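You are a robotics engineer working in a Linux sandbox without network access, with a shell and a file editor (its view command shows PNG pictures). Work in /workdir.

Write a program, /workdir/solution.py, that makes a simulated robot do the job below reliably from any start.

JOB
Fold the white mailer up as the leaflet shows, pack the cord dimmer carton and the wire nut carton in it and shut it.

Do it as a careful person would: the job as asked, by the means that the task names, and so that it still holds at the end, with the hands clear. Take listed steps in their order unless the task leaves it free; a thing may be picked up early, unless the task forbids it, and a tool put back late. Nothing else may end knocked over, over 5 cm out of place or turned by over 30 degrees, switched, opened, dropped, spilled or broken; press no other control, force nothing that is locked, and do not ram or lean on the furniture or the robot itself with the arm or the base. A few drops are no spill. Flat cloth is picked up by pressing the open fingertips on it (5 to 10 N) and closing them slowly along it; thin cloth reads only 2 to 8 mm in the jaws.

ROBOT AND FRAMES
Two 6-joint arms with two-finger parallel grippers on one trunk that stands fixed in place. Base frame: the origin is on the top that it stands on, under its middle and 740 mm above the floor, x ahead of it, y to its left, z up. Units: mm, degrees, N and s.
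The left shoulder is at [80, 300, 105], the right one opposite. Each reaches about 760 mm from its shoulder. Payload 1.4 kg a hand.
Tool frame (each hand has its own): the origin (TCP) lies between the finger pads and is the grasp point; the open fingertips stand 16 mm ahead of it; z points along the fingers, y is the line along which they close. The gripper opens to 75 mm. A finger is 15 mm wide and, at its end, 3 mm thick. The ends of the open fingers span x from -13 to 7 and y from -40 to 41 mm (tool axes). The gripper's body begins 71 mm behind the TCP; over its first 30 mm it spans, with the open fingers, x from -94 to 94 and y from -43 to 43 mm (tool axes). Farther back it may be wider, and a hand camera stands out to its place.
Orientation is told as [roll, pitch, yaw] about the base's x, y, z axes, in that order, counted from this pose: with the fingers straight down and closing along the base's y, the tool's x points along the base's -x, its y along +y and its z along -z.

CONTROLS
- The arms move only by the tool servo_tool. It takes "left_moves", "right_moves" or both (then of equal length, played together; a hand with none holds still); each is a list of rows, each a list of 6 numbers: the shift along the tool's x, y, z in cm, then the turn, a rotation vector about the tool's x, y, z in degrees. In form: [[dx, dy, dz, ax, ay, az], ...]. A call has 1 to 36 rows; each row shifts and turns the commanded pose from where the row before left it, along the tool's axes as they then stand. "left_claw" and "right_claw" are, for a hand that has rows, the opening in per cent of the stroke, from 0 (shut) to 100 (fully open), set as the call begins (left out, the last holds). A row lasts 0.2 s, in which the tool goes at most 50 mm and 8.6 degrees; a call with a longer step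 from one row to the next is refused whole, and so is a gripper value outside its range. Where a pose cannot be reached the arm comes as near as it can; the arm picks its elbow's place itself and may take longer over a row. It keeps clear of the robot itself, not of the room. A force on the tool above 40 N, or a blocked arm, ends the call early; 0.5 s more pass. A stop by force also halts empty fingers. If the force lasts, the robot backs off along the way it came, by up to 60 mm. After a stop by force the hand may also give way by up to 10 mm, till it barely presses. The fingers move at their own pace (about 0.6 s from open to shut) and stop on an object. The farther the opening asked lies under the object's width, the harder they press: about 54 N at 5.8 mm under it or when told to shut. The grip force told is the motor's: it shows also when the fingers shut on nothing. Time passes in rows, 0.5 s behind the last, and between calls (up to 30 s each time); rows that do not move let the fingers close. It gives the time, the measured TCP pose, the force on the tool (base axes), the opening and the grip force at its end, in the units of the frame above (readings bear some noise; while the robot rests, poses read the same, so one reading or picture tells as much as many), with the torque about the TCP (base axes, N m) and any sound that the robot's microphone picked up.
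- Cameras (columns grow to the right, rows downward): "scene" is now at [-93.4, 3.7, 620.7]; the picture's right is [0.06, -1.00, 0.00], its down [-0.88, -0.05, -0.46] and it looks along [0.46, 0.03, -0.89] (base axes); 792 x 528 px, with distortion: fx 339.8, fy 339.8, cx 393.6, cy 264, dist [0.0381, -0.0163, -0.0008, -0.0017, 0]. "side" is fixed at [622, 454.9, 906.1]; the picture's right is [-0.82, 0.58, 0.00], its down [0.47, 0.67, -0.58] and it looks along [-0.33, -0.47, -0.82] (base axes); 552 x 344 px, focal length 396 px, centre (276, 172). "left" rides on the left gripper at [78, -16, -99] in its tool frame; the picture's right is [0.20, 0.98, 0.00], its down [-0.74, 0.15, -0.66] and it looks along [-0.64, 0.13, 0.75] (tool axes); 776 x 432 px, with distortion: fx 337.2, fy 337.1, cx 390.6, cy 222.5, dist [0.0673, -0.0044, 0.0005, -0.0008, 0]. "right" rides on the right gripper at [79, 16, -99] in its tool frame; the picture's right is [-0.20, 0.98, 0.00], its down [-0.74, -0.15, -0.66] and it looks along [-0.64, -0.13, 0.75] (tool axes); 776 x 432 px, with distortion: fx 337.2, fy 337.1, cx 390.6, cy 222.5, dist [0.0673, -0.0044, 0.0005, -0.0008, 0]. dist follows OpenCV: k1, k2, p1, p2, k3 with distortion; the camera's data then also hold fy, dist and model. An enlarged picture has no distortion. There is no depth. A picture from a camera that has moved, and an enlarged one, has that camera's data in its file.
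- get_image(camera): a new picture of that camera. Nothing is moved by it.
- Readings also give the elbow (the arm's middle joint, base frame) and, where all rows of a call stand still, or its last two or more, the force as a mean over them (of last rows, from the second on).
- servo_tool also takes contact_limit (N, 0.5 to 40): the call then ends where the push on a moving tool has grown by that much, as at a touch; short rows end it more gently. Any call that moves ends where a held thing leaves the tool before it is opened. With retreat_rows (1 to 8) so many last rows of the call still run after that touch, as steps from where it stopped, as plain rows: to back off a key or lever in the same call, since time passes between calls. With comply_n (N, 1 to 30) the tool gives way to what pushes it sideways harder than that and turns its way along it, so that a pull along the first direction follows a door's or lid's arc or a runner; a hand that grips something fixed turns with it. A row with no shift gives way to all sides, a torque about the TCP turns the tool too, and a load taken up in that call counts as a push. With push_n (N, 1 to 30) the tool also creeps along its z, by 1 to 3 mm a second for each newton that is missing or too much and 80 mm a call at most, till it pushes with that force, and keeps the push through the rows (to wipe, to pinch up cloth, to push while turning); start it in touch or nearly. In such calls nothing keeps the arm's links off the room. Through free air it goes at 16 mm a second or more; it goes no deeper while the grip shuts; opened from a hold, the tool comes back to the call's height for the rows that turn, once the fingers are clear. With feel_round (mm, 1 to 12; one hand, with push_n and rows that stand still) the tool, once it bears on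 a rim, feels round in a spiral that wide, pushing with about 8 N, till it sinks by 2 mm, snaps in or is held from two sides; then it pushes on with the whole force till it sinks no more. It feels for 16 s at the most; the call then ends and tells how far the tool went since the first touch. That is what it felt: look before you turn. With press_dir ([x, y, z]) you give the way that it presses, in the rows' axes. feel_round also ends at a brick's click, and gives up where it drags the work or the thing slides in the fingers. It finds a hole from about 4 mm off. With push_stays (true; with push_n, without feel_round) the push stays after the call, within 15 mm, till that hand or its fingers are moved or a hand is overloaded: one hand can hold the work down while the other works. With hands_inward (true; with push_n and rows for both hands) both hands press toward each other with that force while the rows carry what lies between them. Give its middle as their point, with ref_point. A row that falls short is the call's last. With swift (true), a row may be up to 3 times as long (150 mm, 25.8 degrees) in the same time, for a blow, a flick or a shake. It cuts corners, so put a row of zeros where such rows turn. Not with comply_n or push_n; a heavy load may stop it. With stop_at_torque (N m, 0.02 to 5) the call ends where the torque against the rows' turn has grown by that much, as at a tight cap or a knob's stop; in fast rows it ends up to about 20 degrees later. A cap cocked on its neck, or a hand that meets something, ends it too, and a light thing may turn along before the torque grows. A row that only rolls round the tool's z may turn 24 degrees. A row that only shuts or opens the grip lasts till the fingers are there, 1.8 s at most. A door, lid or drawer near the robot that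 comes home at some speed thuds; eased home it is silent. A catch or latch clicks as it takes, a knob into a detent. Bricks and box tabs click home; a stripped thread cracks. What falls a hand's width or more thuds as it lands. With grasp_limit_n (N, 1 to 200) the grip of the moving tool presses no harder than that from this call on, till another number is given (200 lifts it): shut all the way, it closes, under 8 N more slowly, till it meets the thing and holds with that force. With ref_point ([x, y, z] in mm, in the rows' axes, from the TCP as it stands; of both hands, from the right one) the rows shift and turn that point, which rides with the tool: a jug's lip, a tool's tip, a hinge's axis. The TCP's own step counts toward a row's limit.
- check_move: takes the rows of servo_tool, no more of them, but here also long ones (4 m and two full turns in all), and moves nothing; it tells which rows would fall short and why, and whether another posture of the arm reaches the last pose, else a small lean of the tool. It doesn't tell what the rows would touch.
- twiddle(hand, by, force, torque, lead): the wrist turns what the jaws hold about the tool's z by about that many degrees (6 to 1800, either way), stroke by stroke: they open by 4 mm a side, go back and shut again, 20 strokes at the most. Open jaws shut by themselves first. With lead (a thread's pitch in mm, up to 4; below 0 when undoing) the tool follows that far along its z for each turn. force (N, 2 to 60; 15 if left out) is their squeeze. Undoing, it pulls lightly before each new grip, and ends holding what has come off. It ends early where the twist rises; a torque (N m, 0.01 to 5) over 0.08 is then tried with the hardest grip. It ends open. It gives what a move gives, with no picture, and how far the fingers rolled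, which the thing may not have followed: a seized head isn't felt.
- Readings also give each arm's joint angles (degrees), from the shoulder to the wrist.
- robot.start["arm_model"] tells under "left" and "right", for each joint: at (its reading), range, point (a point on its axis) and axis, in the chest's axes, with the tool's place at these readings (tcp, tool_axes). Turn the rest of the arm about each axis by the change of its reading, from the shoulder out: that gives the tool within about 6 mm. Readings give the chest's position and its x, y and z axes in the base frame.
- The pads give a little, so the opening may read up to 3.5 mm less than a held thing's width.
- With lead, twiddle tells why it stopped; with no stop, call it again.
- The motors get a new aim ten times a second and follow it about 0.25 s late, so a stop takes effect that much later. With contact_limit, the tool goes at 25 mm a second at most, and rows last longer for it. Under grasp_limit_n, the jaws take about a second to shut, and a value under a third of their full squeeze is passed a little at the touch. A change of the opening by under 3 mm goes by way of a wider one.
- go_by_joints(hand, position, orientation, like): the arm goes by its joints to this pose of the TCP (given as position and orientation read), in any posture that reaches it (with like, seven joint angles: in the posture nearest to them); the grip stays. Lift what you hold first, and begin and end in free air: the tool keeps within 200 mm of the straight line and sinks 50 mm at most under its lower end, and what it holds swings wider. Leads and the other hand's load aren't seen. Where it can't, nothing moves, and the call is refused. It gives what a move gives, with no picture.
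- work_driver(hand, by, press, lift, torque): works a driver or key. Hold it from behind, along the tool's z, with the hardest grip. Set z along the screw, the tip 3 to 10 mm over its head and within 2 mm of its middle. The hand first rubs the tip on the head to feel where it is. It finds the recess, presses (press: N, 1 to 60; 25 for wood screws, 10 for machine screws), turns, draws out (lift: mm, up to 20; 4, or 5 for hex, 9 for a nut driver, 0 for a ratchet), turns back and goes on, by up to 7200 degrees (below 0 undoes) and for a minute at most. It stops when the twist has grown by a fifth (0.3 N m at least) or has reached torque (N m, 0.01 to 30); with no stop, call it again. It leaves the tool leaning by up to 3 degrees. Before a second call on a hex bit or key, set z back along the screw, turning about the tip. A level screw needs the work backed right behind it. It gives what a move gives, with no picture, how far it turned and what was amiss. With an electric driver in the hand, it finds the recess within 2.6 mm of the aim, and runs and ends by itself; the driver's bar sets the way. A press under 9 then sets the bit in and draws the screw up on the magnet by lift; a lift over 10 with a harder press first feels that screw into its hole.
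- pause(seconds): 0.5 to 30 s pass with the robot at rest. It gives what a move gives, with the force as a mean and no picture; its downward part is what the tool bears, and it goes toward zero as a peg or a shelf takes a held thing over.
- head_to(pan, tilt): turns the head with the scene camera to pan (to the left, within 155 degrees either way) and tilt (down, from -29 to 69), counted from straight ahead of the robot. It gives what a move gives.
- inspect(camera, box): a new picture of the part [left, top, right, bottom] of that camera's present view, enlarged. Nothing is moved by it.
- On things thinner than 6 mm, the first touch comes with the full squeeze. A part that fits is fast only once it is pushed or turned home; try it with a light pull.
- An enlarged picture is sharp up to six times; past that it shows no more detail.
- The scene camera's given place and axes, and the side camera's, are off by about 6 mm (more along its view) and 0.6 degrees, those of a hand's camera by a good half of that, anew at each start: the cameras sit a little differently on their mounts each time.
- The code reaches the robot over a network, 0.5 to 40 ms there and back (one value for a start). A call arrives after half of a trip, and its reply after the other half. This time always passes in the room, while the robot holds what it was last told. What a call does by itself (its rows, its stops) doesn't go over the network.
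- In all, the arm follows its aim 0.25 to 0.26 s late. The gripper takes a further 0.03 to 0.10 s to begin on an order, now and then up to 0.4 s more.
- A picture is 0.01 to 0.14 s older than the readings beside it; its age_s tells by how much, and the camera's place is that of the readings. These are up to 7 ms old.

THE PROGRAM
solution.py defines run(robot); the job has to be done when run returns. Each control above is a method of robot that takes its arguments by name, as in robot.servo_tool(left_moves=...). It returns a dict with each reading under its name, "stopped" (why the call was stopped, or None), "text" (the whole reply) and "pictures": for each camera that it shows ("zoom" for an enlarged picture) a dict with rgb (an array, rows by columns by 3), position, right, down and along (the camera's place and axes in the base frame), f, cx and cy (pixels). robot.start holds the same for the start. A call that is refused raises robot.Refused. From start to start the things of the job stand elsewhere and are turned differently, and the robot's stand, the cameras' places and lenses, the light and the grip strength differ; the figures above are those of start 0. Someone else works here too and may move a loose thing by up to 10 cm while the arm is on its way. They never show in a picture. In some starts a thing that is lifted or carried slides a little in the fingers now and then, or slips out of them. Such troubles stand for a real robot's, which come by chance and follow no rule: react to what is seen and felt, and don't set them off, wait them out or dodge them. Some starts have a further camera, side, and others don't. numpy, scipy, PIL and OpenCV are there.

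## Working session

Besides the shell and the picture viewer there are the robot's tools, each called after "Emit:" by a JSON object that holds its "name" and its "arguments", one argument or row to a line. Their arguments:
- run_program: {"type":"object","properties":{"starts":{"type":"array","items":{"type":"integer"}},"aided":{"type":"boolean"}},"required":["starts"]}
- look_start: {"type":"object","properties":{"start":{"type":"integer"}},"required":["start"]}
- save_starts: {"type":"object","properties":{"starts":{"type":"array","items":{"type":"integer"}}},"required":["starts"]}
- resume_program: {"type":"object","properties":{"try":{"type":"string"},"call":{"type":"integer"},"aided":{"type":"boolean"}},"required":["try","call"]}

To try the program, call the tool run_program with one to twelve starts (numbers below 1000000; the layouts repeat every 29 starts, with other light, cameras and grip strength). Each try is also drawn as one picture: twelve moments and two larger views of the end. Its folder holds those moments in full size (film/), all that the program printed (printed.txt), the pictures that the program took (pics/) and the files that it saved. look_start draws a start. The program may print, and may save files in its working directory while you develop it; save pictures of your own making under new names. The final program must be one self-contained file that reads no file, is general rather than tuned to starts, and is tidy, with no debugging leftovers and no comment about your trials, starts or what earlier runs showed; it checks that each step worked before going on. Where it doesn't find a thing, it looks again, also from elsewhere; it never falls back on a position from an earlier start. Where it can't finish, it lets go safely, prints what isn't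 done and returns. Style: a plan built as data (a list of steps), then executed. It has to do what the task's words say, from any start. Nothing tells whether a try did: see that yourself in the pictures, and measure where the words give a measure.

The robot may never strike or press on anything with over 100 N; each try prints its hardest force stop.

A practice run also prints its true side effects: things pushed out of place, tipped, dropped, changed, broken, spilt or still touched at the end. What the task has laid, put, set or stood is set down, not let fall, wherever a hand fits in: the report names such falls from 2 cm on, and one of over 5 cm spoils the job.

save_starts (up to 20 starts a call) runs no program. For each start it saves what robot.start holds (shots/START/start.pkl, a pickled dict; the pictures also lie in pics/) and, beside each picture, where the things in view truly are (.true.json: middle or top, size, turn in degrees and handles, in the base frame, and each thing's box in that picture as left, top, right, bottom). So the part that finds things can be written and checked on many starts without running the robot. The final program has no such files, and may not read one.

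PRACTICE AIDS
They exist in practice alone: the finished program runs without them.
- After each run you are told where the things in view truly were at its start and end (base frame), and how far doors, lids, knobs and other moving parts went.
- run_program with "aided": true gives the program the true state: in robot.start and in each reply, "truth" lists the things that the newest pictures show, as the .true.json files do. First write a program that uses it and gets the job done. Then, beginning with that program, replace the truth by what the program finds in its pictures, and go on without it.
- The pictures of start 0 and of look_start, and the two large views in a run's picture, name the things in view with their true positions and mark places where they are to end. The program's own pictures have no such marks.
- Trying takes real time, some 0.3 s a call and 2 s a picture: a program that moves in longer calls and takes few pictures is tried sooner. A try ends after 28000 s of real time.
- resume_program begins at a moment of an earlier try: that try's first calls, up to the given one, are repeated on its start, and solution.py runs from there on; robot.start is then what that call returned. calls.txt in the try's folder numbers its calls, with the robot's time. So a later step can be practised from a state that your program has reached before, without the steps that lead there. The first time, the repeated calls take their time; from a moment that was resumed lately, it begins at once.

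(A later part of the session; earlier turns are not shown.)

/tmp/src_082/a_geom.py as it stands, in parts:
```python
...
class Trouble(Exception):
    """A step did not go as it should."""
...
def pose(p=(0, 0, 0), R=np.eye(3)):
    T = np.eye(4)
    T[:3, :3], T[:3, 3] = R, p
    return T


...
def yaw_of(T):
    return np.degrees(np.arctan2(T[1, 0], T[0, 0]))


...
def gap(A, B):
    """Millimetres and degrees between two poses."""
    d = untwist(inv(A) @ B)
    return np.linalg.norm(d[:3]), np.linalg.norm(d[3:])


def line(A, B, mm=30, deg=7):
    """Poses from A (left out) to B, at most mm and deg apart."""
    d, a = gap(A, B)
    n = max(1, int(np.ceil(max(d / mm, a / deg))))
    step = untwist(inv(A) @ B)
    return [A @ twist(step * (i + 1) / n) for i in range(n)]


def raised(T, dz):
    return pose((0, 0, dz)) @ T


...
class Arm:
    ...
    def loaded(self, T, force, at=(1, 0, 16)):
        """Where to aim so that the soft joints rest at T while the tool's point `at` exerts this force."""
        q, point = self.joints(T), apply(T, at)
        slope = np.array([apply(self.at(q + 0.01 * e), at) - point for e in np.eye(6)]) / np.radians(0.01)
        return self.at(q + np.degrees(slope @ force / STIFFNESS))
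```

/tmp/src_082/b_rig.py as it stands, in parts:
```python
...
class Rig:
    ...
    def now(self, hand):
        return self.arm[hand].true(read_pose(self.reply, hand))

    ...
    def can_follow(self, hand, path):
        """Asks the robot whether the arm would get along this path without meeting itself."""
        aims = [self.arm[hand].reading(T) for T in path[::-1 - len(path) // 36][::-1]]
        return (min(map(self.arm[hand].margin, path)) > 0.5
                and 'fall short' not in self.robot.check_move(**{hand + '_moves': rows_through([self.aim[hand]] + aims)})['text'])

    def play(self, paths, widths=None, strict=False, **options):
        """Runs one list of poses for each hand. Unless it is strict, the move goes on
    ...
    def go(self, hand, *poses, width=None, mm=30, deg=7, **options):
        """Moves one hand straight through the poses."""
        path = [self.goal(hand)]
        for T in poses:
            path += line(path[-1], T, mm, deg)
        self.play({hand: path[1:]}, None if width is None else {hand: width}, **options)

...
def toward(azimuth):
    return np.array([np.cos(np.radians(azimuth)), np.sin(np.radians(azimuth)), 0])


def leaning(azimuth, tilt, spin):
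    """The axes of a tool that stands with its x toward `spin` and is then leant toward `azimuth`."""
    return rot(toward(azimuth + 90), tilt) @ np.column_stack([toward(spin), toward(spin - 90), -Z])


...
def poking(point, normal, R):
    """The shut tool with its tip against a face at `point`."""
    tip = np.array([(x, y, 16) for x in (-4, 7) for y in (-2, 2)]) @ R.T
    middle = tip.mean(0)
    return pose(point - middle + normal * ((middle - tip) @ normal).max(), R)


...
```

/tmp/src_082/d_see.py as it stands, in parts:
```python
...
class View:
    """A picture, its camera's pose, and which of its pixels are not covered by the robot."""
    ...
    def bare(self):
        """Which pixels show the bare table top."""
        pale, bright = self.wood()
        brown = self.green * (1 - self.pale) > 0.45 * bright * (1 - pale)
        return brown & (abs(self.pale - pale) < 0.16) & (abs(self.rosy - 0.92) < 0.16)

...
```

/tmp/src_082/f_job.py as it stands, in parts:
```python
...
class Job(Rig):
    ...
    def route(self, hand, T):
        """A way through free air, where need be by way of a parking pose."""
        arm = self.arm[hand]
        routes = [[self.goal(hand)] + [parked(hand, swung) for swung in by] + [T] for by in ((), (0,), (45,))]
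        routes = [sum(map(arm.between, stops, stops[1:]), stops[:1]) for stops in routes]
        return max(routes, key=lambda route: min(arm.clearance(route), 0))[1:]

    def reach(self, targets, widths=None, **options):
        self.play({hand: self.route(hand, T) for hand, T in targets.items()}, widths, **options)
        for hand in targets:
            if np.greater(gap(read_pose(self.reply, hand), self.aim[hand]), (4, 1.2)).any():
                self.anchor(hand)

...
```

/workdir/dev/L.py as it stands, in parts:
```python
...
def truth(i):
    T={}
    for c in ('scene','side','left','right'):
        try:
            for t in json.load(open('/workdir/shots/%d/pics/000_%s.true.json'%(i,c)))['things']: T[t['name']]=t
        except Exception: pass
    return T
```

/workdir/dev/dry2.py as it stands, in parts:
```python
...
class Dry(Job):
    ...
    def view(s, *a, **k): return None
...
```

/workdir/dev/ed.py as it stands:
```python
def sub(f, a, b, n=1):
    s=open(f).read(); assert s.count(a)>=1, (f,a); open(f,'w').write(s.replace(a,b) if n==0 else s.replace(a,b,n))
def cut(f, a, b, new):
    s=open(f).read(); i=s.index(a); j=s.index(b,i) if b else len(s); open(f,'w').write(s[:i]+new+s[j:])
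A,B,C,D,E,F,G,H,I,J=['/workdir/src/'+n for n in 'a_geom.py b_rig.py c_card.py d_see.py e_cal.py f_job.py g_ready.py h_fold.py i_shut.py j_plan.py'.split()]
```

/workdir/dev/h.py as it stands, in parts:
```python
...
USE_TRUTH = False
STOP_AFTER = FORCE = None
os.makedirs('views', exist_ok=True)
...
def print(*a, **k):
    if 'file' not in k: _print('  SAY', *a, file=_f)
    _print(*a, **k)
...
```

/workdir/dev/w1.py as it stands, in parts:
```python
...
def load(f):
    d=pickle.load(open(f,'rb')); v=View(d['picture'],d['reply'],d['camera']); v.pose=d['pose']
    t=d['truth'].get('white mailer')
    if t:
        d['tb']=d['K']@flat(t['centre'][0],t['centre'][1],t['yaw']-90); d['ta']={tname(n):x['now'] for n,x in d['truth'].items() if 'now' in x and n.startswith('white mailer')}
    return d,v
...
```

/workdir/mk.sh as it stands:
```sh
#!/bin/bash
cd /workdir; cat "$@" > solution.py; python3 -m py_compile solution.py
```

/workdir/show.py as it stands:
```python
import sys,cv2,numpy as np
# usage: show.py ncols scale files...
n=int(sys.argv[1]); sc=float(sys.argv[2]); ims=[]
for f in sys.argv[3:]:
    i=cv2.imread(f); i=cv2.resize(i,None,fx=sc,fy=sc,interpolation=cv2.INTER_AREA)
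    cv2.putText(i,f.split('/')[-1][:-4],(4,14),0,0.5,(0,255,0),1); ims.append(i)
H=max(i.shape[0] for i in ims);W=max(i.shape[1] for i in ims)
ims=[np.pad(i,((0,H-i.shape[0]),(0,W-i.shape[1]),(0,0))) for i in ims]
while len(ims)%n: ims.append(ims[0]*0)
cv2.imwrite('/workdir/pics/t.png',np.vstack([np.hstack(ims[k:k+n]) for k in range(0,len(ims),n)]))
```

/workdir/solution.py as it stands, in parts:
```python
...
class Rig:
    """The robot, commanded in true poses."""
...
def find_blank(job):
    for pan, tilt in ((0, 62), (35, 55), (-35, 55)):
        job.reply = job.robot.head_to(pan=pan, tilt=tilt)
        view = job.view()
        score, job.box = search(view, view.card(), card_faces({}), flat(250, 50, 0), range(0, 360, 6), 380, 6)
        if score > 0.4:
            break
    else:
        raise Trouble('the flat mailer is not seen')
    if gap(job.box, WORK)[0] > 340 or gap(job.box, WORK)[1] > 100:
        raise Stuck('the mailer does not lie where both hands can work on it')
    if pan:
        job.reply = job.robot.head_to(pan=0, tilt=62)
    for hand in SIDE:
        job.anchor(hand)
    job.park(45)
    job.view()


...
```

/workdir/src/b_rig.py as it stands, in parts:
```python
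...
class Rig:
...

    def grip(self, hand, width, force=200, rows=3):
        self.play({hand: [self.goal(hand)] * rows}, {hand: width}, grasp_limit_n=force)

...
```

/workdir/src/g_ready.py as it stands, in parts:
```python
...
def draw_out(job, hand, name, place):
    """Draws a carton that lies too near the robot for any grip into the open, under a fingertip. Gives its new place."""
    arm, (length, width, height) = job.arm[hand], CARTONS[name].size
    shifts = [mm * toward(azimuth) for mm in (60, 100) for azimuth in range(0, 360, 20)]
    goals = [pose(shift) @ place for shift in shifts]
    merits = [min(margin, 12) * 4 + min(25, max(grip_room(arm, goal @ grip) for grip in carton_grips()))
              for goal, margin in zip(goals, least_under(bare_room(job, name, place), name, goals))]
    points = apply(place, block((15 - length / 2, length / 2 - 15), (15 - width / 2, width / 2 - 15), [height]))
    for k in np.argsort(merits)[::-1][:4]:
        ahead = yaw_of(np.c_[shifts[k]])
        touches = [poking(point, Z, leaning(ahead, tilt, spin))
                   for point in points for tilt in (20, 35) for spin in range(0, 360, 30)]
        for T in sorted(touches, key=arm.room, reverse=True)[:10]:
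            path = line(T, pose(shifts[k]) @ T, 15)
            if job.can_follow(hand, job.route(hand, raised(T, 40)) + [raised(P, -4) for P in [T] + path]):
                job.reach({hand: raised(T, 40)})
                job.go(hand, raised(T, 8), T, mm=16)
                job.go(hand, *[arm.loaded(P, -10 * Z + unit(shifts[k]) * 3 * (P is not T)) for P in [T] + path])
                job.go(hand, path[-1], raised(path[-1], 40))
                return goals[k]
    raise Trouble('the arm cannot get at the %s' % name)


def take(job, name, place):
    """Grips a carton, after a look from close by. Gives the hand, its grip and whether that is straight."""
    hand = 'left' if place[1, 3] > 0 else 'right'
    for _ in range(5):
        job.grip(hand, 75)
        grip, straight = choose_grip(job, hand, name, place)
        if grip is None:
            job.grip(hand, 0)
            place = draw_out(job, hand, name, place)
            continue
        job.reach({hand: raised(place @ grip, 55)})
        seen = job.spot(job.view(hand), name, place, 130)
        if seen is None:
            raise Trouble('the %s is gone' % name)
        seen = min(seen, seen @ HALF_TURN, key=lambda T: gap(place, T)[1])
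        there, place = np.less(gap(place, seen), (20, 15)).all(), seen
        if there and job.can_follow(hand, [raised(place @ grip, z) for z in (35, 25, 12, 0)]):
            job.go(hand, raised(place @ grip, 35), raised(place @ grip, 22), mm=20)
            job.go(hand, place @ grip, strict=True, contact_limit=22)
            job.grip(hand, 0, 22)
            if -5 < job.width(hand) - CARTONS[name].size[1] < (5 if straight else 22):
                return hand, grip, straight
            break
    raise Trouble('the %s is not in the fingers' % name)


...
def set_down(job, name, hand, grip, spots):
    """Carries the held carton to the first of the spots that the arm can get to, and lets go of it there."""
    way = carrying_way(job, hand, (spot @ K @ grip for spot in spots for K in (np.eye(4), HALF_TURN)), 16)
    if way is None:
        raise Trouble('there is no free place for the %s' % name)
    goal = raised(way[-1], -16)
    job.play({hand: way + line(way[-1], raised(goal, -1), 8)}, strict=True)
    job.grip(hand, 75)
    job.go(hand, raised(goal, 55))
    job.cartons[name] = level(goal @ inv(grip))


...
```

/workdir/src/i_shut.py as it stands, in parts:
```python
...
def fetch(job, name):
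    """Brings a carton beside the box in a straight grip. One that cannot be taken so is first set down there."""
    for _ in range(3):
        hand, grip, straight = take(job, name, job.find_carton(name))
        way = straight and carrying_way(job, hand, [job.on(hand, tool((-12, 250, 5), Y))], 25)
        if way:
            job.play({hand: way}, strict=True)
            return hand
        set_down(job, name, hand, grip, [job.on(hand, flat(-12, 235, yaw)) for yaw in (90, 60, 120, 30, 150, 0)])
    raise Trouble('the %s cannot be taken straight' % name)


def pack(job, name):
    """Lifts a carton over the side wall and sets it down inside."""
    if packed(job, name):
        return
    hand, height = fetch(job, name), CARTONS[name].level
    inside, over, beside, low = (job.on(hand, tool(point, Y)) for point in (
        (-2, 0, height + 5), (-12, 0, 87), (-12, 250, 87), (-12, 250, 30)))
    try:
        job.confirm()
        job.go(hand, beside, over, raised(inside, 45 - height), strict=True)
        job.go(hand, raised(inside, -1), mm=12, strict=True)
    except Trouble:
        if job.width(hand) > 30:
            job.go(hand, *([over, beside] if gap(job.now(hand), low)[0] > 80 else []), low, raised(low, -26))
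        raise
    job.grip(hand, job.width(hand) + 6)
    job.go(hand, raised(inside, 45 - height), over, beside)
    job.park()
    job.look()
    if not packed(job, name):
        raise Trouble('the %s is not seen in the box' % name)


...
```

```bash
cd /workdir; cat > /tmp/e.py <<'E'
exec(open('/workdir/dev/ed.py').read())
cut(G,'    shifts = [mm * toward(azimuth) for mm','    merits = [min(margin','''    ways = list(itertools.product((60, 100), range(0, 360, 20)))
    goals = [pose(mm * toward(azimuth)) @ place for mm, azimuth in ways]
''')
cut(G,'        ahead = yaw_of(np.c_',"    raise Trouble('the arm cannot get at",'''        mm, azimuth = ways[k]
        touches = [poking(point, Z, leaning(azimuth, tilt, spin))
                   for point in points for tilt in (20, 35) for spin in range(0, 360, 30)]
        for T in sorted(touches, key=arm.room, reverse=True)[:10]:
            path = line(T, pose(mm * toward(azimuth)) @ T, 15)
            if job.can_follow(hand, job.route(hand, raised(T, 40)) + [raised(P, -4) for P in [T] + path]):
                job.reach({hand: raised(T, 40)})
                job.go(hand, raised(T, 8), T, mm=16)
                job.go(hand, arm.loaded(T, -10 * Z), *[arm.loaded(P, 3 * toward(azimuth) - 10 * Z) for P in path])
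                job.go(hand, path[-1], raised(path[-1], 40))
                return goals[k]
''')
sub(G,"""    job.play({hand: way + line(way[-1], raised(goal, -1), 8)}, strict=True)
""","""    job.play({hand: way}, strict=True)
    job.go(hand, raised(goal, -1), strict=True, contact_limit=22)
""")
sub(I,"job.go(hand, raised(inside, -1), mm=12, strict=True)","job.go(hand, raised(inside, -1), strict=True, contact_limit=22)")
E
python3 /tmp/e.py; sed "s/^STOP_AFTER = FORCE = None/STOP_AFTER, FORCE = 5, ('080_start108', 4, None)/" dev/h.py > /tmp/h.py; ./mk.sh src/*.py /tmp/h.py
```

```text
(no output)
```

Emit:
{"name": "resume_program", "arguments": {
  "try": "080_start108",
  "call": 172,
  "aided": true
}}

```text
start 108: the program ran to its end; ended at 182 s after 67 calls; force stops 0; side effects: none; picture: runs/084_start108/film.png
truly, at the start (base frame, mm): white mailer middle [253.0, 135.0, 2.0], turned 60.0 degrees; cord dimmer carton middle [122.0, 525.0, 9.0], turned -145.0 degrees; white mailer inside top [250.0, 137.0, 3.0], turned 60.0 degrees; wire nut carton middle [161.0, -159.0, 9.0], turned 114.0 degrees; white mailer right inner wall middle [347.0, 299.0, 2.0], turned to -0.0 degrees (shut 90.0, open 0.0); white mailer right wall top middle [330.0, 269.0, 2.0], turned to -0.0 degrees (shut 90.0, open 0.0); white mailer right outer wall middle [313.0, 239.0, 2.0], turned to -0.0 degrees (shut 90.0, open 0.0); white mailer right front ear middle [378.0, 188.0, 2.0], turned to -0.0 degrees (shut 90.0, open 0.0); white mailer right back ear middle [236.0, 269.0, 2.0], turned to 0.0 degrees (shut 90.0, open 0.0); white mailer front wall middle [325.0, 94.0, 2.0], turned to 0.0 degrees (shut 90.0, open 0.0); white mailer right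 lid wing middle [161.0, 303.0, 2.0], turned to 0.0 degrees (shut 90.0, open 0.0); white mailer back wall middle [181.0, 176.0, 2.0], turned to -0.0 degrees (shut 90.0, open 0.0); white mailer lid middle [111.0, 217.0, 2.0], turned to -0.0 degrees (shut 90.0, open 0.0); white mailer left front ear middle [271.0, 1.0, 2.0], turned to -0.0 degrees (shut 90.0, open 0.0); white mailer left outer wall middle [194.0, 31.0, 2.0], turned to -0.0 degrees (shut 90.0, open 0.0); white mailer left back ear middle [129.0, 82.0, 2.0], turned to 0.0 degrees (shut 90.0, open 0.0)
truly, at the end (base frame, mm): white mailer middle [276.0, 2.0, 2.0], turned 119.0 degrees; cord dimmer carton middle [122.0, 525.0, 9.0], turned -145.0 degrees; white mailer inside top [272.0, 0.0, 3.0], turned 119.0 degrees; wire nut carton middle [-29.0, -164.0, 9.0], turned -121.0 degrees; white mailer left lid wing middle [179.0, -165.0, 2.0], turned to 0.0 degrees (shut 90.0, open 0.0); white mailer right inner wall middle [185.0, 168.0, 2.0], turned to -0.1 degrees (shut 90.0, open 0.0); white mailer right wall top middle [201.0, 138.0, 2.0], turned to 1.1 degrees (shut 90.0, open 0.0); white mailer left back ear middle [256.0, -131.0, 2.0], turned to 0.0 degrees (shut 90.0, open 0.0); white mailer left inner wall middle [366.0, -164.0, 2.0], turned to -0.0 degrees (shut 90.0, open 0.0); white mailer right front ear middle [296.0, 135.0, 2.0], turned to 0.2 degrees (shut 90.0, open 0.0); white mailer left wall top middle [350.0, -134.0, 2.0], turned to 0.8 degrees (shut 90.0, open 0.0); white mailer right outer wall middle [218.0, 107.0, 2.0], turned to -0.0 degrees (shut 90.0, open 0.0); white mailer tuck flap middle [63.0, -114.0, 2.0], turned to 0.0 degrees (shut 90.0, open 0.0); white mailer left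 outer wall middle [333.0, -103.0, 2.0], turned to 0.0 degrees (shut 90.0, open 0.0); white mailer lid middle [131.0, -77.0, 2.0], turned to 0.0 degrees (shut 90.0, open 0.0); yellow t-shirt middle [0.0, 778.0, 35.0], its own corners (two of the hem, then the upper outer ends) [[27.0, 736.0, 1.0], [-10.0, 776.0, 1.0], [27.0, 891.0, 1.0], [36.0, 808.0, 1.0]], the middle of its top edge [21.0, 810.0, 58.0], 16% lying open
truly, parts that move: white mailer right inner wall turns from 90 (shut) to 0 (open) degrees: -0 at the start, -0.2 to -0 on the way, -0.1 at the end; white mailer right wall top turns from 90 (shut) to 0 (open) degrees: -0 at the start, -0 to 1.3 on the way, 1.1 at the end; white mailer right outer wall turns from 90 (shut) to 0 (open) degrees: -0 at the start, -0 to -0 on the way, -0 at the end; white mailer right front ear turns from 90 (shut) to 0 (open) degrees: -0 at the start, -0 to 0.3 on the way, 0.2 at the end; white mailer right back ear turns from 90 (shut) to 0 (open) degrees: 0 at the start, 0 to 0.2 on the way, 0.2 at the end; white mailer front wall turns from 90 (shut) to 0 (open) degrees: 0 at the start, 0 to 0.3 on the way, 0.3 at the end; white mailer right lid wing turns from 90 (shut) to 0 (open) degrees: 0 at the start, 0 to 0 on the way, 0 at the end; white mailer back wall turns from 90 (shut) to 0 (open) degrees: -0 at the start, -0 to -0 on the way, -0 at the end
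Stopped: dev stop.
Not done: check the arms at the place of work; break the crease of the front wall; raise the front wall and the back wall; turn the box round; stand the front wall upright; fold the left back ear in; fold the left front ear in; fold the right back ear in; fold the right front ear in; roll the left side wall in; roll the right side wall in; pack the cord dimmer carton; pack the wire nut carton; crease the wings of the lid; fold the left wing square; fold the right wing square; fold the flap; shut the lid.
```

```bash
cd /workdir; cut -c1-200 runs/084_start108/log.txt | head -40
```

```text
STEP 4 make room by the wire nut carton t=109.7
  SPOT scene wire (array([ 112., -218.,    0.]), 115) (array([ 102., -220.,    9.]), 113.0)
 111.5 job.grip(hand, 75)                     r [ 238 -359  150] lag[0 0 0] F0 w75.1 M(253 135 2 -30 t0) 
 114.4 job.grip(hand, 0)                      r [ 238 -359  151] lag[1 0 0] F0 w0.0 M(253 135 2 -30 t0) 
 117.6 job.reach({hand: raised(T, 40)})       r [  47 -344   62] lag[1 1 2] F1 w0.0 M(253 135 2 -30 t0) 
 118.7 job.go(hand, raised(T, 8), T, mm=16)   r [  46 -344   22] lag[0 1 1] F1 w0.0 M(253 135 2 -30 t0) 
   MOVED wire nut carton [111.0, -214.0, 9.0] [204.0, -248.0, 9.0] 114.0 0
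 120.9 job.go(hand, arm.loaded(T, -10 * Z), * r [ 147 -325   19] lag[-24 -15  16] F9 w0.0 M(253 135 2 -30 t0) 
 122.2 job.go(hand, path[-1], raised(path[-1] r [ 147 -325   60] lag[1 2 0] F1 w0.0 M(253 135 2 -30 t0) 
 124.2 job.grip(hand, 75)                     r [ 147 -326   60] lag[1 1 0] F1 w75.1 M(253 135 2 -30 t0) 
 126.2 job.reach({hand: raised(place @ grip,  r [ 158 -347   60] lag[0 1 0] F0 w75.1 M(253 135 2 -30 t0) 
  SPOT right wire (array([ 206., -249.,    0.]), 115) (array([ 195., -254.,    9.]), 114.0)
 127.5 job.go(hand, raised(place @ grip, 35), r [ 157 -345   28] lag[0 1 1] F1 w75.1 M(253 135 2 -30 t0) 
 129.0 job.go(hand, place @ grip, strict=True r [ 157 -345    6] lag[0 1 1] F1 w75.1 M(253 135 2 -30 t0) 
 131.5 job.grip(hand, 0, 22)                  r [ 157 -346    6] lag[0 0 1] F1 w47.0 M(253 135 2 -30 t0) 
   MOVED wire nut carton [205.0, -247.0, 9.0] [-28.0, -164.0, 26.0] -121.0 0
 136.5 job.play({hand: way}, strict=True)     r [ -88 -394   23] lag[0 2 2] F1 w47.0 M(253 135 2 -30 t0) 
   MOVED wire nut carton [-28.0, -164.0, 26.0] [-29.0, -164.0, 9.0] -121.0 0
 137.7 job.go(hand, raised(goal, -1), strict= r [ -89 -395    6] lag[-1  1  2] F3 w47.0 M(253 135 2 -30 t0) 
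 139.0 job.grip(hand, 75)                     r [ -88 -395    5] lag[-1  1  1] F1 w74.8 M(253 135 2 -30 t0) 
 139.9 job.go(hand, raised(goal, 55))         r [ -88 -395   60] lag[-1  1  0] F1 w74.8 M(253 135 2 -30 t0) 
STEP 5 draw the blank between the hands t=139.9
  LOOK cpu1.0 box(251.3 133.3 -29.5) err(-0.0 -0.0 0.0) 
 149.3 job.reach({h: raised(job.box @ T, 50)  l [ -2 118  52] lag[-2  0 -1] F1 w30.2 r [  -1 -117   54] lag[-1  1  1] F2 w30.0 M(253 135 2 -30 t0) 
 151.2 job.go_both({h: raised(job.box @ T, 8) l [  1 118  10] lag[ 1  0 -1] F1 w30.2 r [  -1 -116   13] lag[-1  2  2] F1 w30.0 M(253 135 2 -30 t0) 
 152.2 job.go_both({h: raised(job.box @ T, -3 l [ -1 118   2] lag[-1  0  3] F9 w30.2 r [   0 -117    3] lag[0 1 4] F10 w30.0 M(253 135 2 -30 t0) 
 153.5 job.steer({h: [raised(K @ T, -sink[h]) l [ -4 111   3] lag[ 0 10  5] F17 w29.7 r [  20 -124    4] lag[-12   8   6] F6 w29.7 M(257 128 2 -25 t0) 
 155.0 job.steer({h: [raised(K @ T, -sink[h]) l [-11  83   3] lag[ 0 18  5] F22 w29.4 r [  72 -145    4] lag[-13   9   6] F6 w29.7 M(260 100 2 -14 t0) 
 156.3 job.steer({h: [raised(K @ T, -sink[h]) l [-17  46   2] lag[-4 20  5] F26 w29.4 r [ 113 -163    4] lag[-13   1   6] F7 w29.4 M(258 68 2 -4 t0) 
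 157.7 job.steer({h: [raised(K @ T, -sink[h]) l [-21  10   2] lag[-9 23  5] F28 w29.4 r [ 152 -168    4] lag[-12  -6   6] F5 w29.7 M(260 41 2 7 t0) 
 159.0 job.steer({h: [raised(K @ T, -sink[h]) l [-21 -32   3] lag[-18  22   5] F27 w29.4 r [ 187 -166    4] lag[ -9 -10   6] F4 w29.7 M(261 10 2 19 t0) 
 159.8 job.steer({h: [raised(K @ T, -sink[h]) l [-19 -40   3] lag[-26  24   6] F24 w29.2 r [ 193 -164    3] lag[ -9 -11   5] F6 w29.7 M(262 5 2 21 t0) 
 160.6 job.steer({h: [raised(K @ T, -sink[h]) l [-19 -40   3] lag[-30  23   6] F25 w29.2 r [ 192 -163    3] lag[ -8 -13   5] F6 w29.7 M(262 5 2 21 t0) 
 161.3 job.steer({h: [raised(K @ T, -sink[h]) l [-19 -40   3] lag[-32  20   6] F23 w29.2 r [ 192 -163    4] lag[ -9 -14   6] F7 w29.7 M(262 5 2 21 t0) 
 162.0 job.steer({h: [raised(K @ T, -sink[h]) l [-19 -40   3] lag[-33  18   6] F23 w29.2 r [ 192 -163    4] lag[ -9 -15   6] F6 w29.7 M(262 5 2 21 t0) 
 162.8 job.go_both({h: raised(WORK @ T, -sink l [-21 -39   3] lag[-10   3   5] F12 w30.0 r [ 191 -164    3] lag[-1 -2  5] F12 w29.7 M(262 5 2 21 t0) 
 163.7 job.go_both({h: raised(WORK @ T, 50) f l [-13 -42  52] lag[-2  0 -1] F1 w30.2 r [ 192 -162   52] lag[ 0  0 -1] F1 w30.0 M(262 5 2 21 t0) 
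 166.8 job.park(45)                           l [163 425 151] lag[1 1 1] F1 w30.2 r [-285 -353  149] lag[ 1  0 -1] F1 w30.0 M(262 5 2 21 t0) 
  LOOK cpu1.3 box(260.7 3.1 21.6) err(-0.0 0.0 0.0) 
 171.1 job.reach({h: raised(job.box @ T, 50)  l [ -2 119  53] lag[-2  1  0] F3 w30.2 r [ -85 -109   53] lag[ 0 -1  0] F1 w30.0 M(262 5 2 21 t0) 
```

```bash
cd /workdir; sed "s/^STOP_AFTER = FORCE = None/STOP_AFTER, FORCE = 18, ('080_start118', 18, None)/" dev/h.py > /tmp/h.py; ./mk.sh src/*.py /tmp/h.py; python3 show.py 2 0.8 shots/3/pics/000_scene.png shots/3/pics/000_side.png shots/3/pics/000_left.png shots/3/pics/000_right.png; ls shots/3/pics shots/32/pics shots/61/pics; python3 - <<'E'
exec(open('/workdir/dev/L.py').read())
for i in (3,32,61):
    for n,t in truth(i).items():
        if 'white mailer ' not in n: print(i,n,{k:v for k,v in t.items() if k in('centre','top','size','yaw','middle')})
    s=pickle.load(open('/workdir/shots/%d/start.pkl'%i,'rb')); print(s['left_position'],s['right_position'],s['left_orientation'],s['right_orientation'],s['head pan, tilt'])
E
```

```text
shots/3/pics:
000_left.json
000_left.png
000_left.true.json
000_right.json
000_right.png
000_right.true.json
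000_scene.json
000_scene.png
000_scene.true.json
000_side.json
000_side.png
000_side.true.json
3 white mailer {'centre': [398.0, -248.0, 2.0], 'size': [176.0, 103.0, 3.0], 'yaw': -4.0}
3 cord dimmer carton {'centre': [732.0, -126.0, 9.0], 'size': [110.0, 50.0, 18.0], 'yaw': -37.0}
3 wire nut carton {'centre': [155.0, -43.0, 9.0], 'size': [75.0, 48.0, 18.0], 'yaw': 110.0}
3 mailer leaflet {'centre': [431.0, 191.0, 133.0], 'size': [420.0, 193.0, 265.0], 'yaw': 13.0}
[396.3, 299.3, 130.6] [399.6, -297.8, 130.2] [0.2, 0.4, 0.2] [0.2, -0.4, -0.1] [-26.1, 53.9]ls: cannot access 'shots/32/pics': No such file or directory
ls: cannot access 'shots/61/pics': No such file or directory
Traceback (most recent call last):
  File "<stdin>", line 5, in <module>
FileNotFoundError: [Errno 2] No such file or directory: '/workdir/shots/32/start.pkl'
```

View /workdir/pics/t.png

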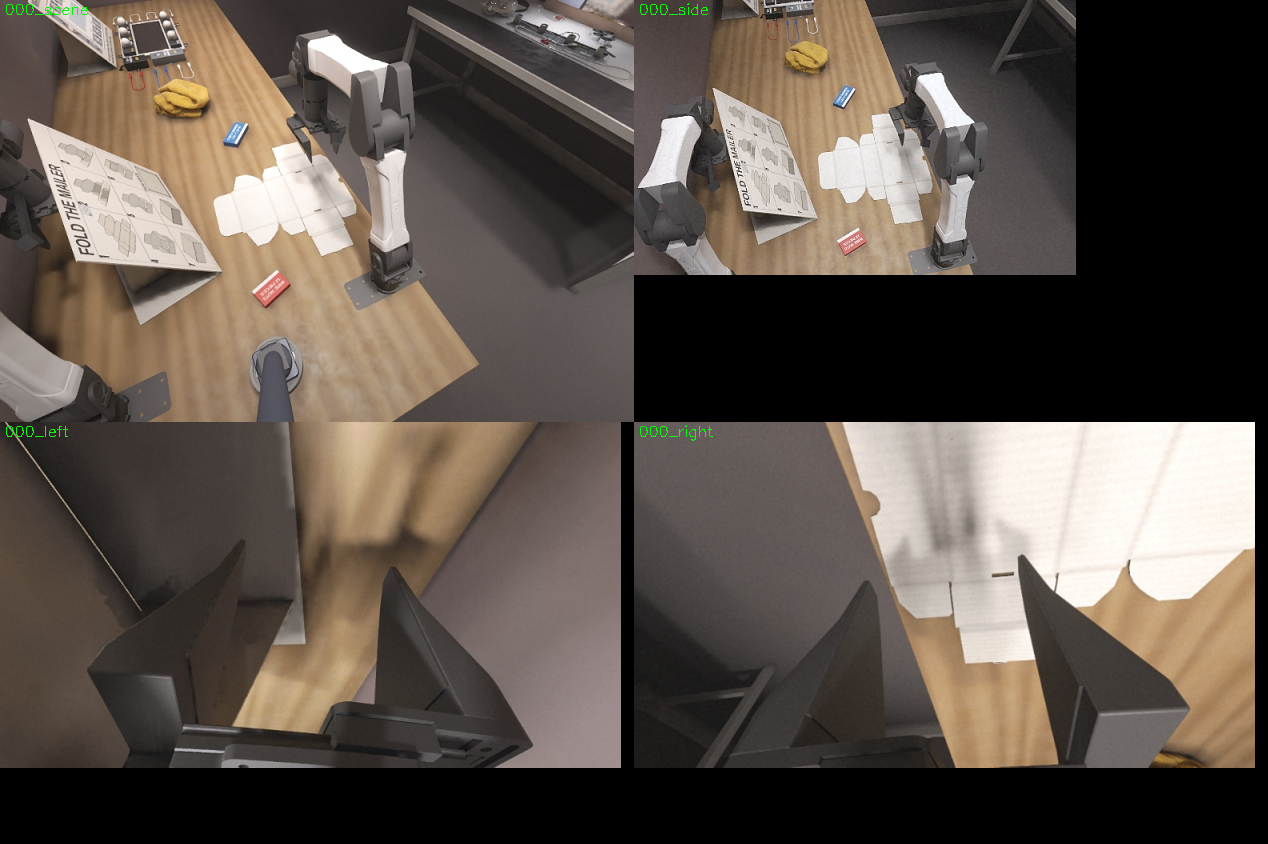

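Emit:
{"name": "resume_program", "arguments": {
  "try": "080_start118",
  "call": 398,
  "aided": true
}}

```text
start 118: the program ran to its end; ended at 726 s after 35 calls; force stops 0; side effects: none; picture: runs/085_start118/film.png
truly, at the start (base frame, mm): white mailer middle [205.0, 102.0, 2.0], turned 120.0 degrees; cord dimmer carton middle [257.0, 592.0, 9.0], turned -60.0 degrees; white mailer inside top [201.0, 100.0, 3.0], turned 120.0 degrees; wire nut carton middle [238.0, -100.0, 9.0], turned -57.0 degrees; white mailer right front ear middle [222.0, 235.0, 2.0], turned to -0.0 degrees (shut 90.0, open 0.0); white mailer front wall middle [276.0, 143.0, 2.0], turned to 0.0 degrees (shut 90.0, open 0.0); white mailer left front ear middle [329.0, 49.0, 2.0], turned to -0.0 degrees (shut 90.0, open 0.0); white mailer left inner wall middle [298.0, -62.0, 2.0], turned to -0.0 degrees (shut 90.0, open 0.0); white mailer right outer wall middle [145.0, 206.0, 2.0], turned to -0.0 degrees (shut 90.0, open 0.0); white mailer right wall top middle [128.0, 236.0, 2.0], turned to -0.0 degrees (shut 90.0, open 0.0); white mailer right inner wall middle [111.0, 265.0, 2.0], turned to -0.0 degrees (shut 90.0, open 0.0); white mailer left wall top middle [281.0, -33.0, 2.0], turned to -0.0 degrees (shut 90.0, open 0.0); white mailer left outer wall middle [264.0, -3.0, 2.0], turned to -0.0 degrees (shut 90.0, open 0.0); white mailer left back ear middle [187.0, -32.0, 2.0], turned to 0.0 degrees (shut 90.0, open 0.0); white mailer right back ear middle [80.0, 154.0, 2.0], turned to 0.0 degrees (shut 90.0, open 0.0); white mailer back wall middle [132.0, 60.0, 2.0], turned to -0.0 degrees (shut 90.0, open 0.0)
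truly, at the end (base frame, mm): white mailer middle [293.0, 1.0, 2.0], turned -91.0 degrees; cord dimmer carton middle [289.0, 2.0, 12.0], turned 89.0 degrees; white mailer inside top [297.0, 1.0, 3.0], turned -91.0 degrees; wire nut carton middle [289.0, -1.0, 30.0], turned 89.0 degrees; white mailer right lid wing middle [356.0, -100.0, 114.0], turned to -1.1 degrees (shut 90.0, open 0.0); white mailer left lid wing middle [357.0, 100.0, 114.0], turned to 0.3 degrees (shut 90.0, open 0.0); white mailer left wall top middle [294.0, 86.0, 65.0], turned to 90.8 degrees (shut 90.0, open 0.0); white mailer right wall top middle [292.0, -84.0, 64.0], turned to 92.6 degrees (shut 90.0, open 0.0); white mailer left outer wall middle [294.0, 90.0, 33.0], turned to 89.5 degrees (shut 90.0, open 0.0); white mailer right outer wall middle [292.0, -88.0, 33.0], turned to 89.5 degrees (shut 90.0, open 0.0); white mailer left front ear middle [263.0, 87.0, 33.0], turned to 89.4 degrees (shut 90.0, open 0.0); white mailer right front ear middle [261.0, -84.0, 33.0], turned to 89.4 degrees (shut 90.0, open 0.0); white mailer left inner wall middle [294.0, 82.0, 34.0], turned to 88.6 degrees (shut 90.0, open 0.0); white mailer right inner wall middle [292.0, -80.0, 34.0], turned to 86.7 degrees (shut 90.0, open 0.0); white mailer right back ear middle [323.0, -84.0, 34.0], turned to 89.4 degrees (shut 90.0, open 0.0); white mailer left back ear middle [325.0, 86.0, 34.0], turned to 89.4 degrees (shut 90.0, open 0.0)
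truly, parts that move: white mailer right front ear turns from 90 (shut) to 0 (open) degrees: -0 at the start, -38.6 to 149 on the way, 89.4 at the end; white mailer front wall turns from 90 (shut) to 0 (open) degrees: 0 at the start, -25.2 to 151.2 on the way, 87.3 at the end; white mailer left front ear turns from 90 (shut) to 0 (open) degrees: -0 at the start, -38.6 to 148.8 on the way, 89.4 at the end; white mailer left inner wall turns from 90 (shut) to 0 (open) degrees: -0 at the start, -0 to 111.7 on the way, 88.6 at the end; white mailer right outer wall turns from 90 (shut) to 0 (open) degrees: -0 at the start, -4.8 to 90.4 on the way, 89.5 at the end; white mailer right wall top turns from 90 (shut) to 0 (open) degrees: -0 at the start, -0.8 to 98.3 on the way, 92.6 at the end; white mailer right inner wall turns from 90 (shut) to 0 (open) degrees: -0 at the start, -0 to 111.8 on the way, 86.7 at the end; white mailer left wall top turns from 90 (shut) to 0 (open) degrees: -0 at the start, -0.9 to 98.5 on the way, 90.8 at the end
Stopped: dev stop.
Not done: crease the wings of the lid; fold the left wing square; fold the right wing square; fold the flap; shut the lid.
```

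```bash
cd /workdir; cut -c1-200 runs/085_start118/log.txt | head -50; ls shots | sort -n | tr '\n' ' '
```

```text
STEP 18 pack the wire nut carton t=679.5
 680.8 job.grip(hand, 75)                     r [ 16 302 149] lag[0 0 0] F1 w74.9 M(293 1 2 -181 t0) leto=91 rito=93 leou=90 lefrea=89 riou=90 rifrea=89 lein=89 riin=87 lebaea=89 ribaea=89
 682.7 job.reach({hand: raised(place @ grip,  r [ 84 315  61] lag[-1  2  1] F2 w74.9 M(293 1 2 -181 t0) 
  SPOT right wire (array([ 117., -362.,    0.]), 90) (array([ 118., -360.,    9.]), 90.0)
 684.0 job.grip(hand, 75)                     r [ 84 315  61] lag[-1  2  1] F1 w74.9 M(293 1 2 -181 t0) 
 686.6 job.grip(hand, 0)                      r [ 85 315  61] lag[-1  2  1] F1 w0.0 M(293 1 2 -181 t0) 
 693.4 job.reach({hand: raised(T, 40)})       r [176 390  60] lag[-1  1  1] F1 w0.0 M(293 1 2 -181 t0) fr=87 ba=84
 694.6 job.go(hand, raised(T, 8), T, mm=16)   r [177 390  21] lag[0 1 2] F2 w0.0 M(293 1 2 -181 t0) 
   MOVED wire nut carton [121.0, -361.0, 9.0] [219.0, -364.0, 9.0] 91.0 0
 696.7 job.go(hand, arm.loaded(T, -10 * Z), * r [ 76 392  18] lag[31 -7 21] F8 w0.0 M(293 1 2 -181 t0) 
 698.1 job.go(hand, path[-1], raised(path[-1] r [ 76 390  58] lag[-1  2  0] F1 w0.0 M(293 1 2 -181 t0) 
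 699.6 job.grip(hand, 75)                     r [ 76 390  58] lag[-1  1  0] F1 w74.9 M(293 1 2 -181 t0) 
 705.3 job.reach({hand: raised(place @ grip,  r [ 68 367  61] lag[0 2 1] F1 w74.9 M(293 1 2 -181 t0) 
  SPOT right wire (array([ 219., -362.,    0.]), 92) (array([ 217., -363.,    9.]), 90.0)
 706.6 job.go(hand, raised(place @ grip, 35), r [ 66 367  29] lag[0 1 2] F1 w74.9 M(293 1 2 -181 t0) 
 708.0 job.go(hand, place @ grip, strict=True r [ 65 366   6] lag[-1  1  1] F1 w74.9 M(293 1 2 -181 t0) 
 711.2 job.grip(hand, 0, 22)                  r [ 65 367   6] lag[-1  1  1] F1 w46.9 M(293 1 2 -181 t0) 
   MOVED wire nut carton [222.0, -363.0, 9.0] [275.0, -250.0, 33.0] 89.0 0
 712.7 job.play({hand: way}, strict=True)     r [ 14 252  30] lag[2 2 0] F1 w46.9 M(293 1 2 -181 t0) 
   MOVED wire nut carton [275.0, -250.0, 33.0] [289.0, 1.0, 51.0] 89.0 0
 716.9 job.go(hand, beside, over, raised(insi r [ 3  1 48] lag[ 1  1 -2] F1 w46.9 M(293 1 2 -181 t0) 
   MOVED wire nut carton [289.0, 1.0, 51.0] [289.0, -1.0, 30.0] 89.0 0
 718.5 job.go(hand, raised(inside, -1), stric r [ 3  2 25] lag[1 2 0] F12 w46.9 M(293 1 2 -181 t0) 
 720.2 job.grip(hand, job.width(hand) + 6)    r [ 4  2 26] lag[2 2 1] F0 w53.1 M(293 1 2 -181 t0) 
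 723.1 job.go(hand, raised(inside, 45 - heigh r [ 10 250  86] lag[-2  0 -1] F1 w53.1 M(293 1 2 -181 t0) 
 724.9 job.park()                             r [ 14 302 150] lag[-1 -1  0] F1 w53.1 M(293 1 2 -181 t0) 
  LOOK cpu1.0 box(288.8 2.3 179.4) err(0.2 0.2 0.2) lebaea=85/89
  SAY Stopped: dev stop.
Not done: crease the wings of the lid; fold the left wing square; fold the right wing square; fold the flap; shut the lid.
0 1 2 3 4 5 6 7 8 9 10 11 12 13 14 15 16 17 18 19 20 21 22 23 24 25 26 27 28 64 65 67 77 84 93 94 96 106 113 122 123 125 135 142 151 152 154 164 171 
```

```bash
cd /workdir; cat > /tmp/e.py <<'E'
exec(open('/workdir/dev/ed.py').read())
sub(B,"    def grip(self, hand",'''    def lower(self, hand, T):
        """Goes down to T gently. A touch on the last few millimetres is as it should be."""
        try:
            self.go(hand, T, strict=True, contact_limit=20)
        except Trouble:
            if gap(self.now(hand), T)[0] > 7:
                raise

    def grip(self, hand''')
sub(G,"job.go(hand, raised(goal, -1), strict=True, contact_limit=22)","job.lower(hand, raised(goal, -1))")
sub(G,"job.go(hand, place @ grip, strict=True, contact_limit=22)","job.lower(hand, place @ grip)")
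sub(I,"job.go(hand, raised(inside, -1), strict=True, contact_limit=22)","job.lower(hand, raised(inside, -1))")
E
python3 /tmp/e.py; ls runs/ | grep 101; ls runs/*_start101/pics | head -20; python3 - <<'E'
exec(open('/workdir/dev/L.py').read())
from PIL import Image
for i in sorted(map(int,os.listdir('/workdir/shots'))):
    s=pickle.load(open('/workdir/shots/%d/start.pkl'%i,'rb')); v=View(s['pictures']['scene'],s)
    print(i, '%.2f %.2f'%((v.rgb.min(2)>250).mean(), v.bare().mean()), end=' | ')
for f in sorted(glob.glob('/workdir/runs/*_start101/pics/*scene.png'))[:3]:
    a=np.array(Image.open(f)); print(f,(a.min(2)>250).mean(), a.mean())
E
```

```text
077_start101
078_start101
runs/077_start101/pics:
000_left.json
000_left.png
000_right.json
000_right.png
000_scene.json
000_scene.png
000_side.json
000_side.png
002_scene.json
002_scene.png

runs/078_start101/pics:
000_left.json
000_left.png
000_right.json
000_right.png
000_scene.json
000_scene.png
000_side.json
0 0.02 0.34 | 1 0.00 0.33 | 2 0.00 0.29 | 3 0.01 0.31 | 4 0.00 0.27 | 5 0.00 0.31 | 6 0.02 0.36 | 7 0.00 0.43 | 8 0.00 0.35 | 9 0.04 0.36 | 10 0.00 0.37 | 11 0.00 0.39 | 12 0.00 0.34 | 13 0.00 0.34 | 14 0.01 0.41 | 15 0.00 0.39 | 16 0.00 0.42 | 17 0.04 0.37 | 18 0.00 0.39 | 19 0.00 0.43 | 20 0.01 0.42 | 21 0.00 0.30 | 22 0.05 0.35 | 23 0.00 0.28 | 24 0.00 0.41 | 25 0.00 0.35 | 26 0.00 0.37 | 27 0.00 0.39 | 28 0.00 0.29 | 64 0.00 0.30 | 65 0.03 0.38 | 67 0.00 0.37 | 77 0.00 0.39 | 84 0.00 0.37 | 93 0.00 0.35 | 94 0.00 0.41 | 96 0.00 0.35 | 106 0.07 0.41 | 113 0.00 0.38 | 122 0.00 0.30 | 123 0.00 0.33 | 125 0.00 0.35 | 135 0.05 0.39 | 142 0.00 0.35 | 151 0.00 0.36 | 152 0.00 0.39 | 154 0.00 0.42 | 164 0.00 0.38 | 171 0.00 0.39 | /workdir/runs/077_start101/pics/000_scene.png 0.7995819941842669 240.88200821344762
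/workdir/runs/077_start101/pics/002_scene.png 0.7170569329660239 238.12765757320682
/workdir/runs/078_start101/pics/000_scene.png 0.7995819941842669 240.88200821344762
```

```bash
cd /workdir; python3 show.py 2 0.8 runs/077_start101/pics/002_scene.png runs/077_start101/pics/000_side.png $(ls runs/078_start101/pics/*zoom.png | head -2)
```

```text
(no output)
```

View /workdir/pics/t.png

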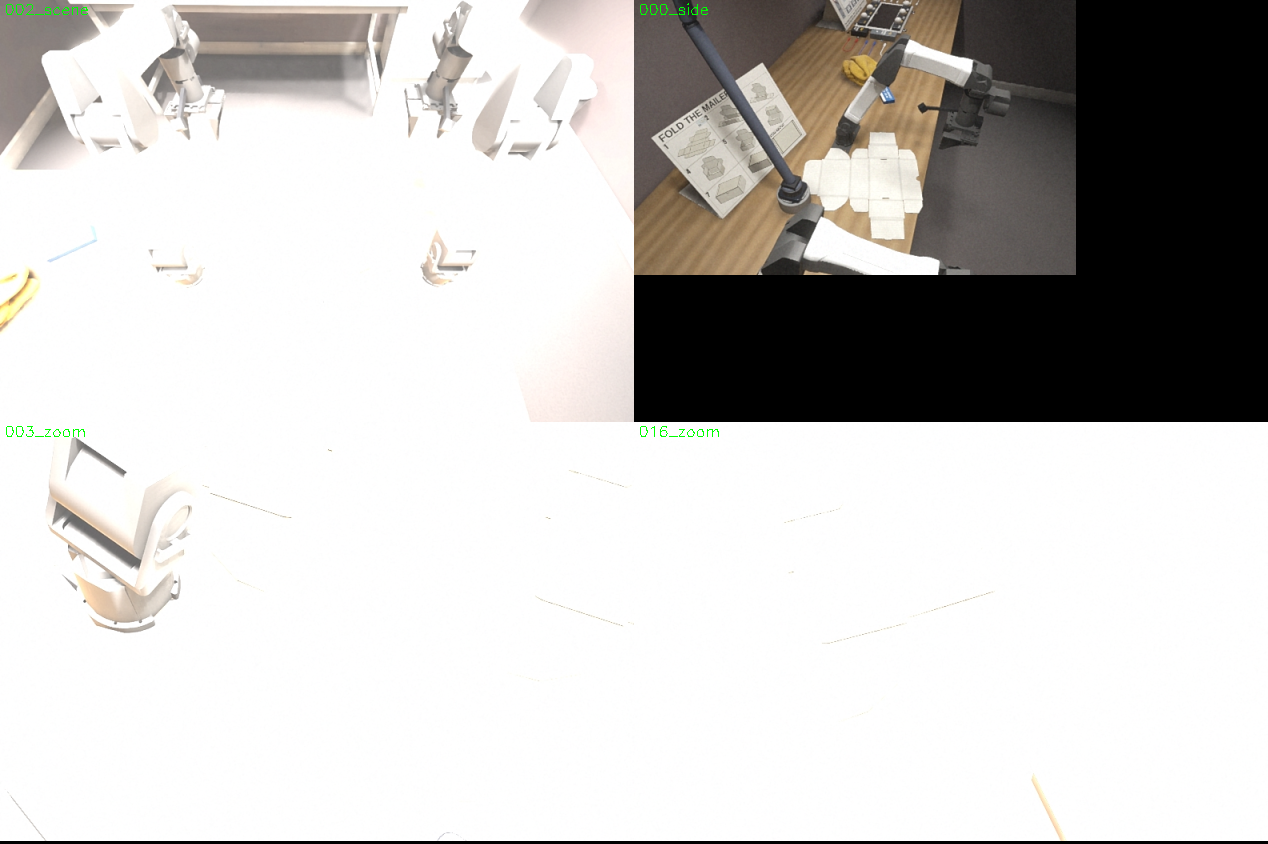

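```bash
cd /workdir; cat > /tmp/e.py <<'E'
exec(open('/workdir/dev/ed.py').read())
sub(G,"        if score > 0.4:\n","        if score > 0.4 and view.bare().mean() > 0.08:\n")
E
python3 /tmp/e.py; python3 - <<'E'
exec(open('/workdir/dev/L.py').read())
from PIL import Image
s=pickle.load(open('/workdir/shots/0/start.pkl','rb'))
for f in sorted(glob.glob('/workdir/runs/077_start101/pics/*scene.png'))+sorted(glob.glob('/workdir/runs/082_start*/pics/002_scene.png')):
    p=json.load(open(f[:-3]+'json')); p=dict(s['pictures']['scene'],rgb=np.array(Image.open(f).convert('RGB'))); print(f[14:26], '%.2f'%View(p,s).bare().mean(), end=' ')
E
python3 dev/dry2.py all 0 2>&1 | grep -v "cpu" | head; ./mk.sh src/*.py; wc solution.py; python3 -m pyflakes solution.py 2>&1 | head
```

```text
077_start101 0.05 077_start101 0.00 082_start108 0.31 082_start118 0.32 082_start174 0.37 082_start180 0.31 082_start183 0.30 082_start185 0.34 082_start186 0.29 082_start187 0.37 082_start189 0.33 082_start190 0.37 082_start191 0.31 082_start192 0.32 layout 0 [172.   8.] 11 [array([195., 359.]), array([ 300., -334.])]
   margin 1.4 room 1 left 7 19 [ 29.  28.  71.  87.  55. -59.] raise_walls 92
   margin 1.1 room 1 left 13 14 [ 28.  32.  64.  87.  57. -62.] raise_walls 97
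   margin 1.9 room 2 left 8 9 [ 23.  40.  62.  86.  53. -64.] slide_box 112
   margin 1.9 room 2 left 0 3 [ 23.  40.  62.  86.  53. -64.] slide_box 115
   margin 2.4 room 2 left 23 24 [  42.  -17.  130.   46.   80. -116.] slide_box 112
   margin 2.4 room 2 left 0 3 [  42.  -17.  130.   46.   80. -116.] slide_box 115
   put cord [283.  -1.] 90
637.4000000000008 344
 1730 10974 84184 solution.py
python3.13: No module named pyflakes
```

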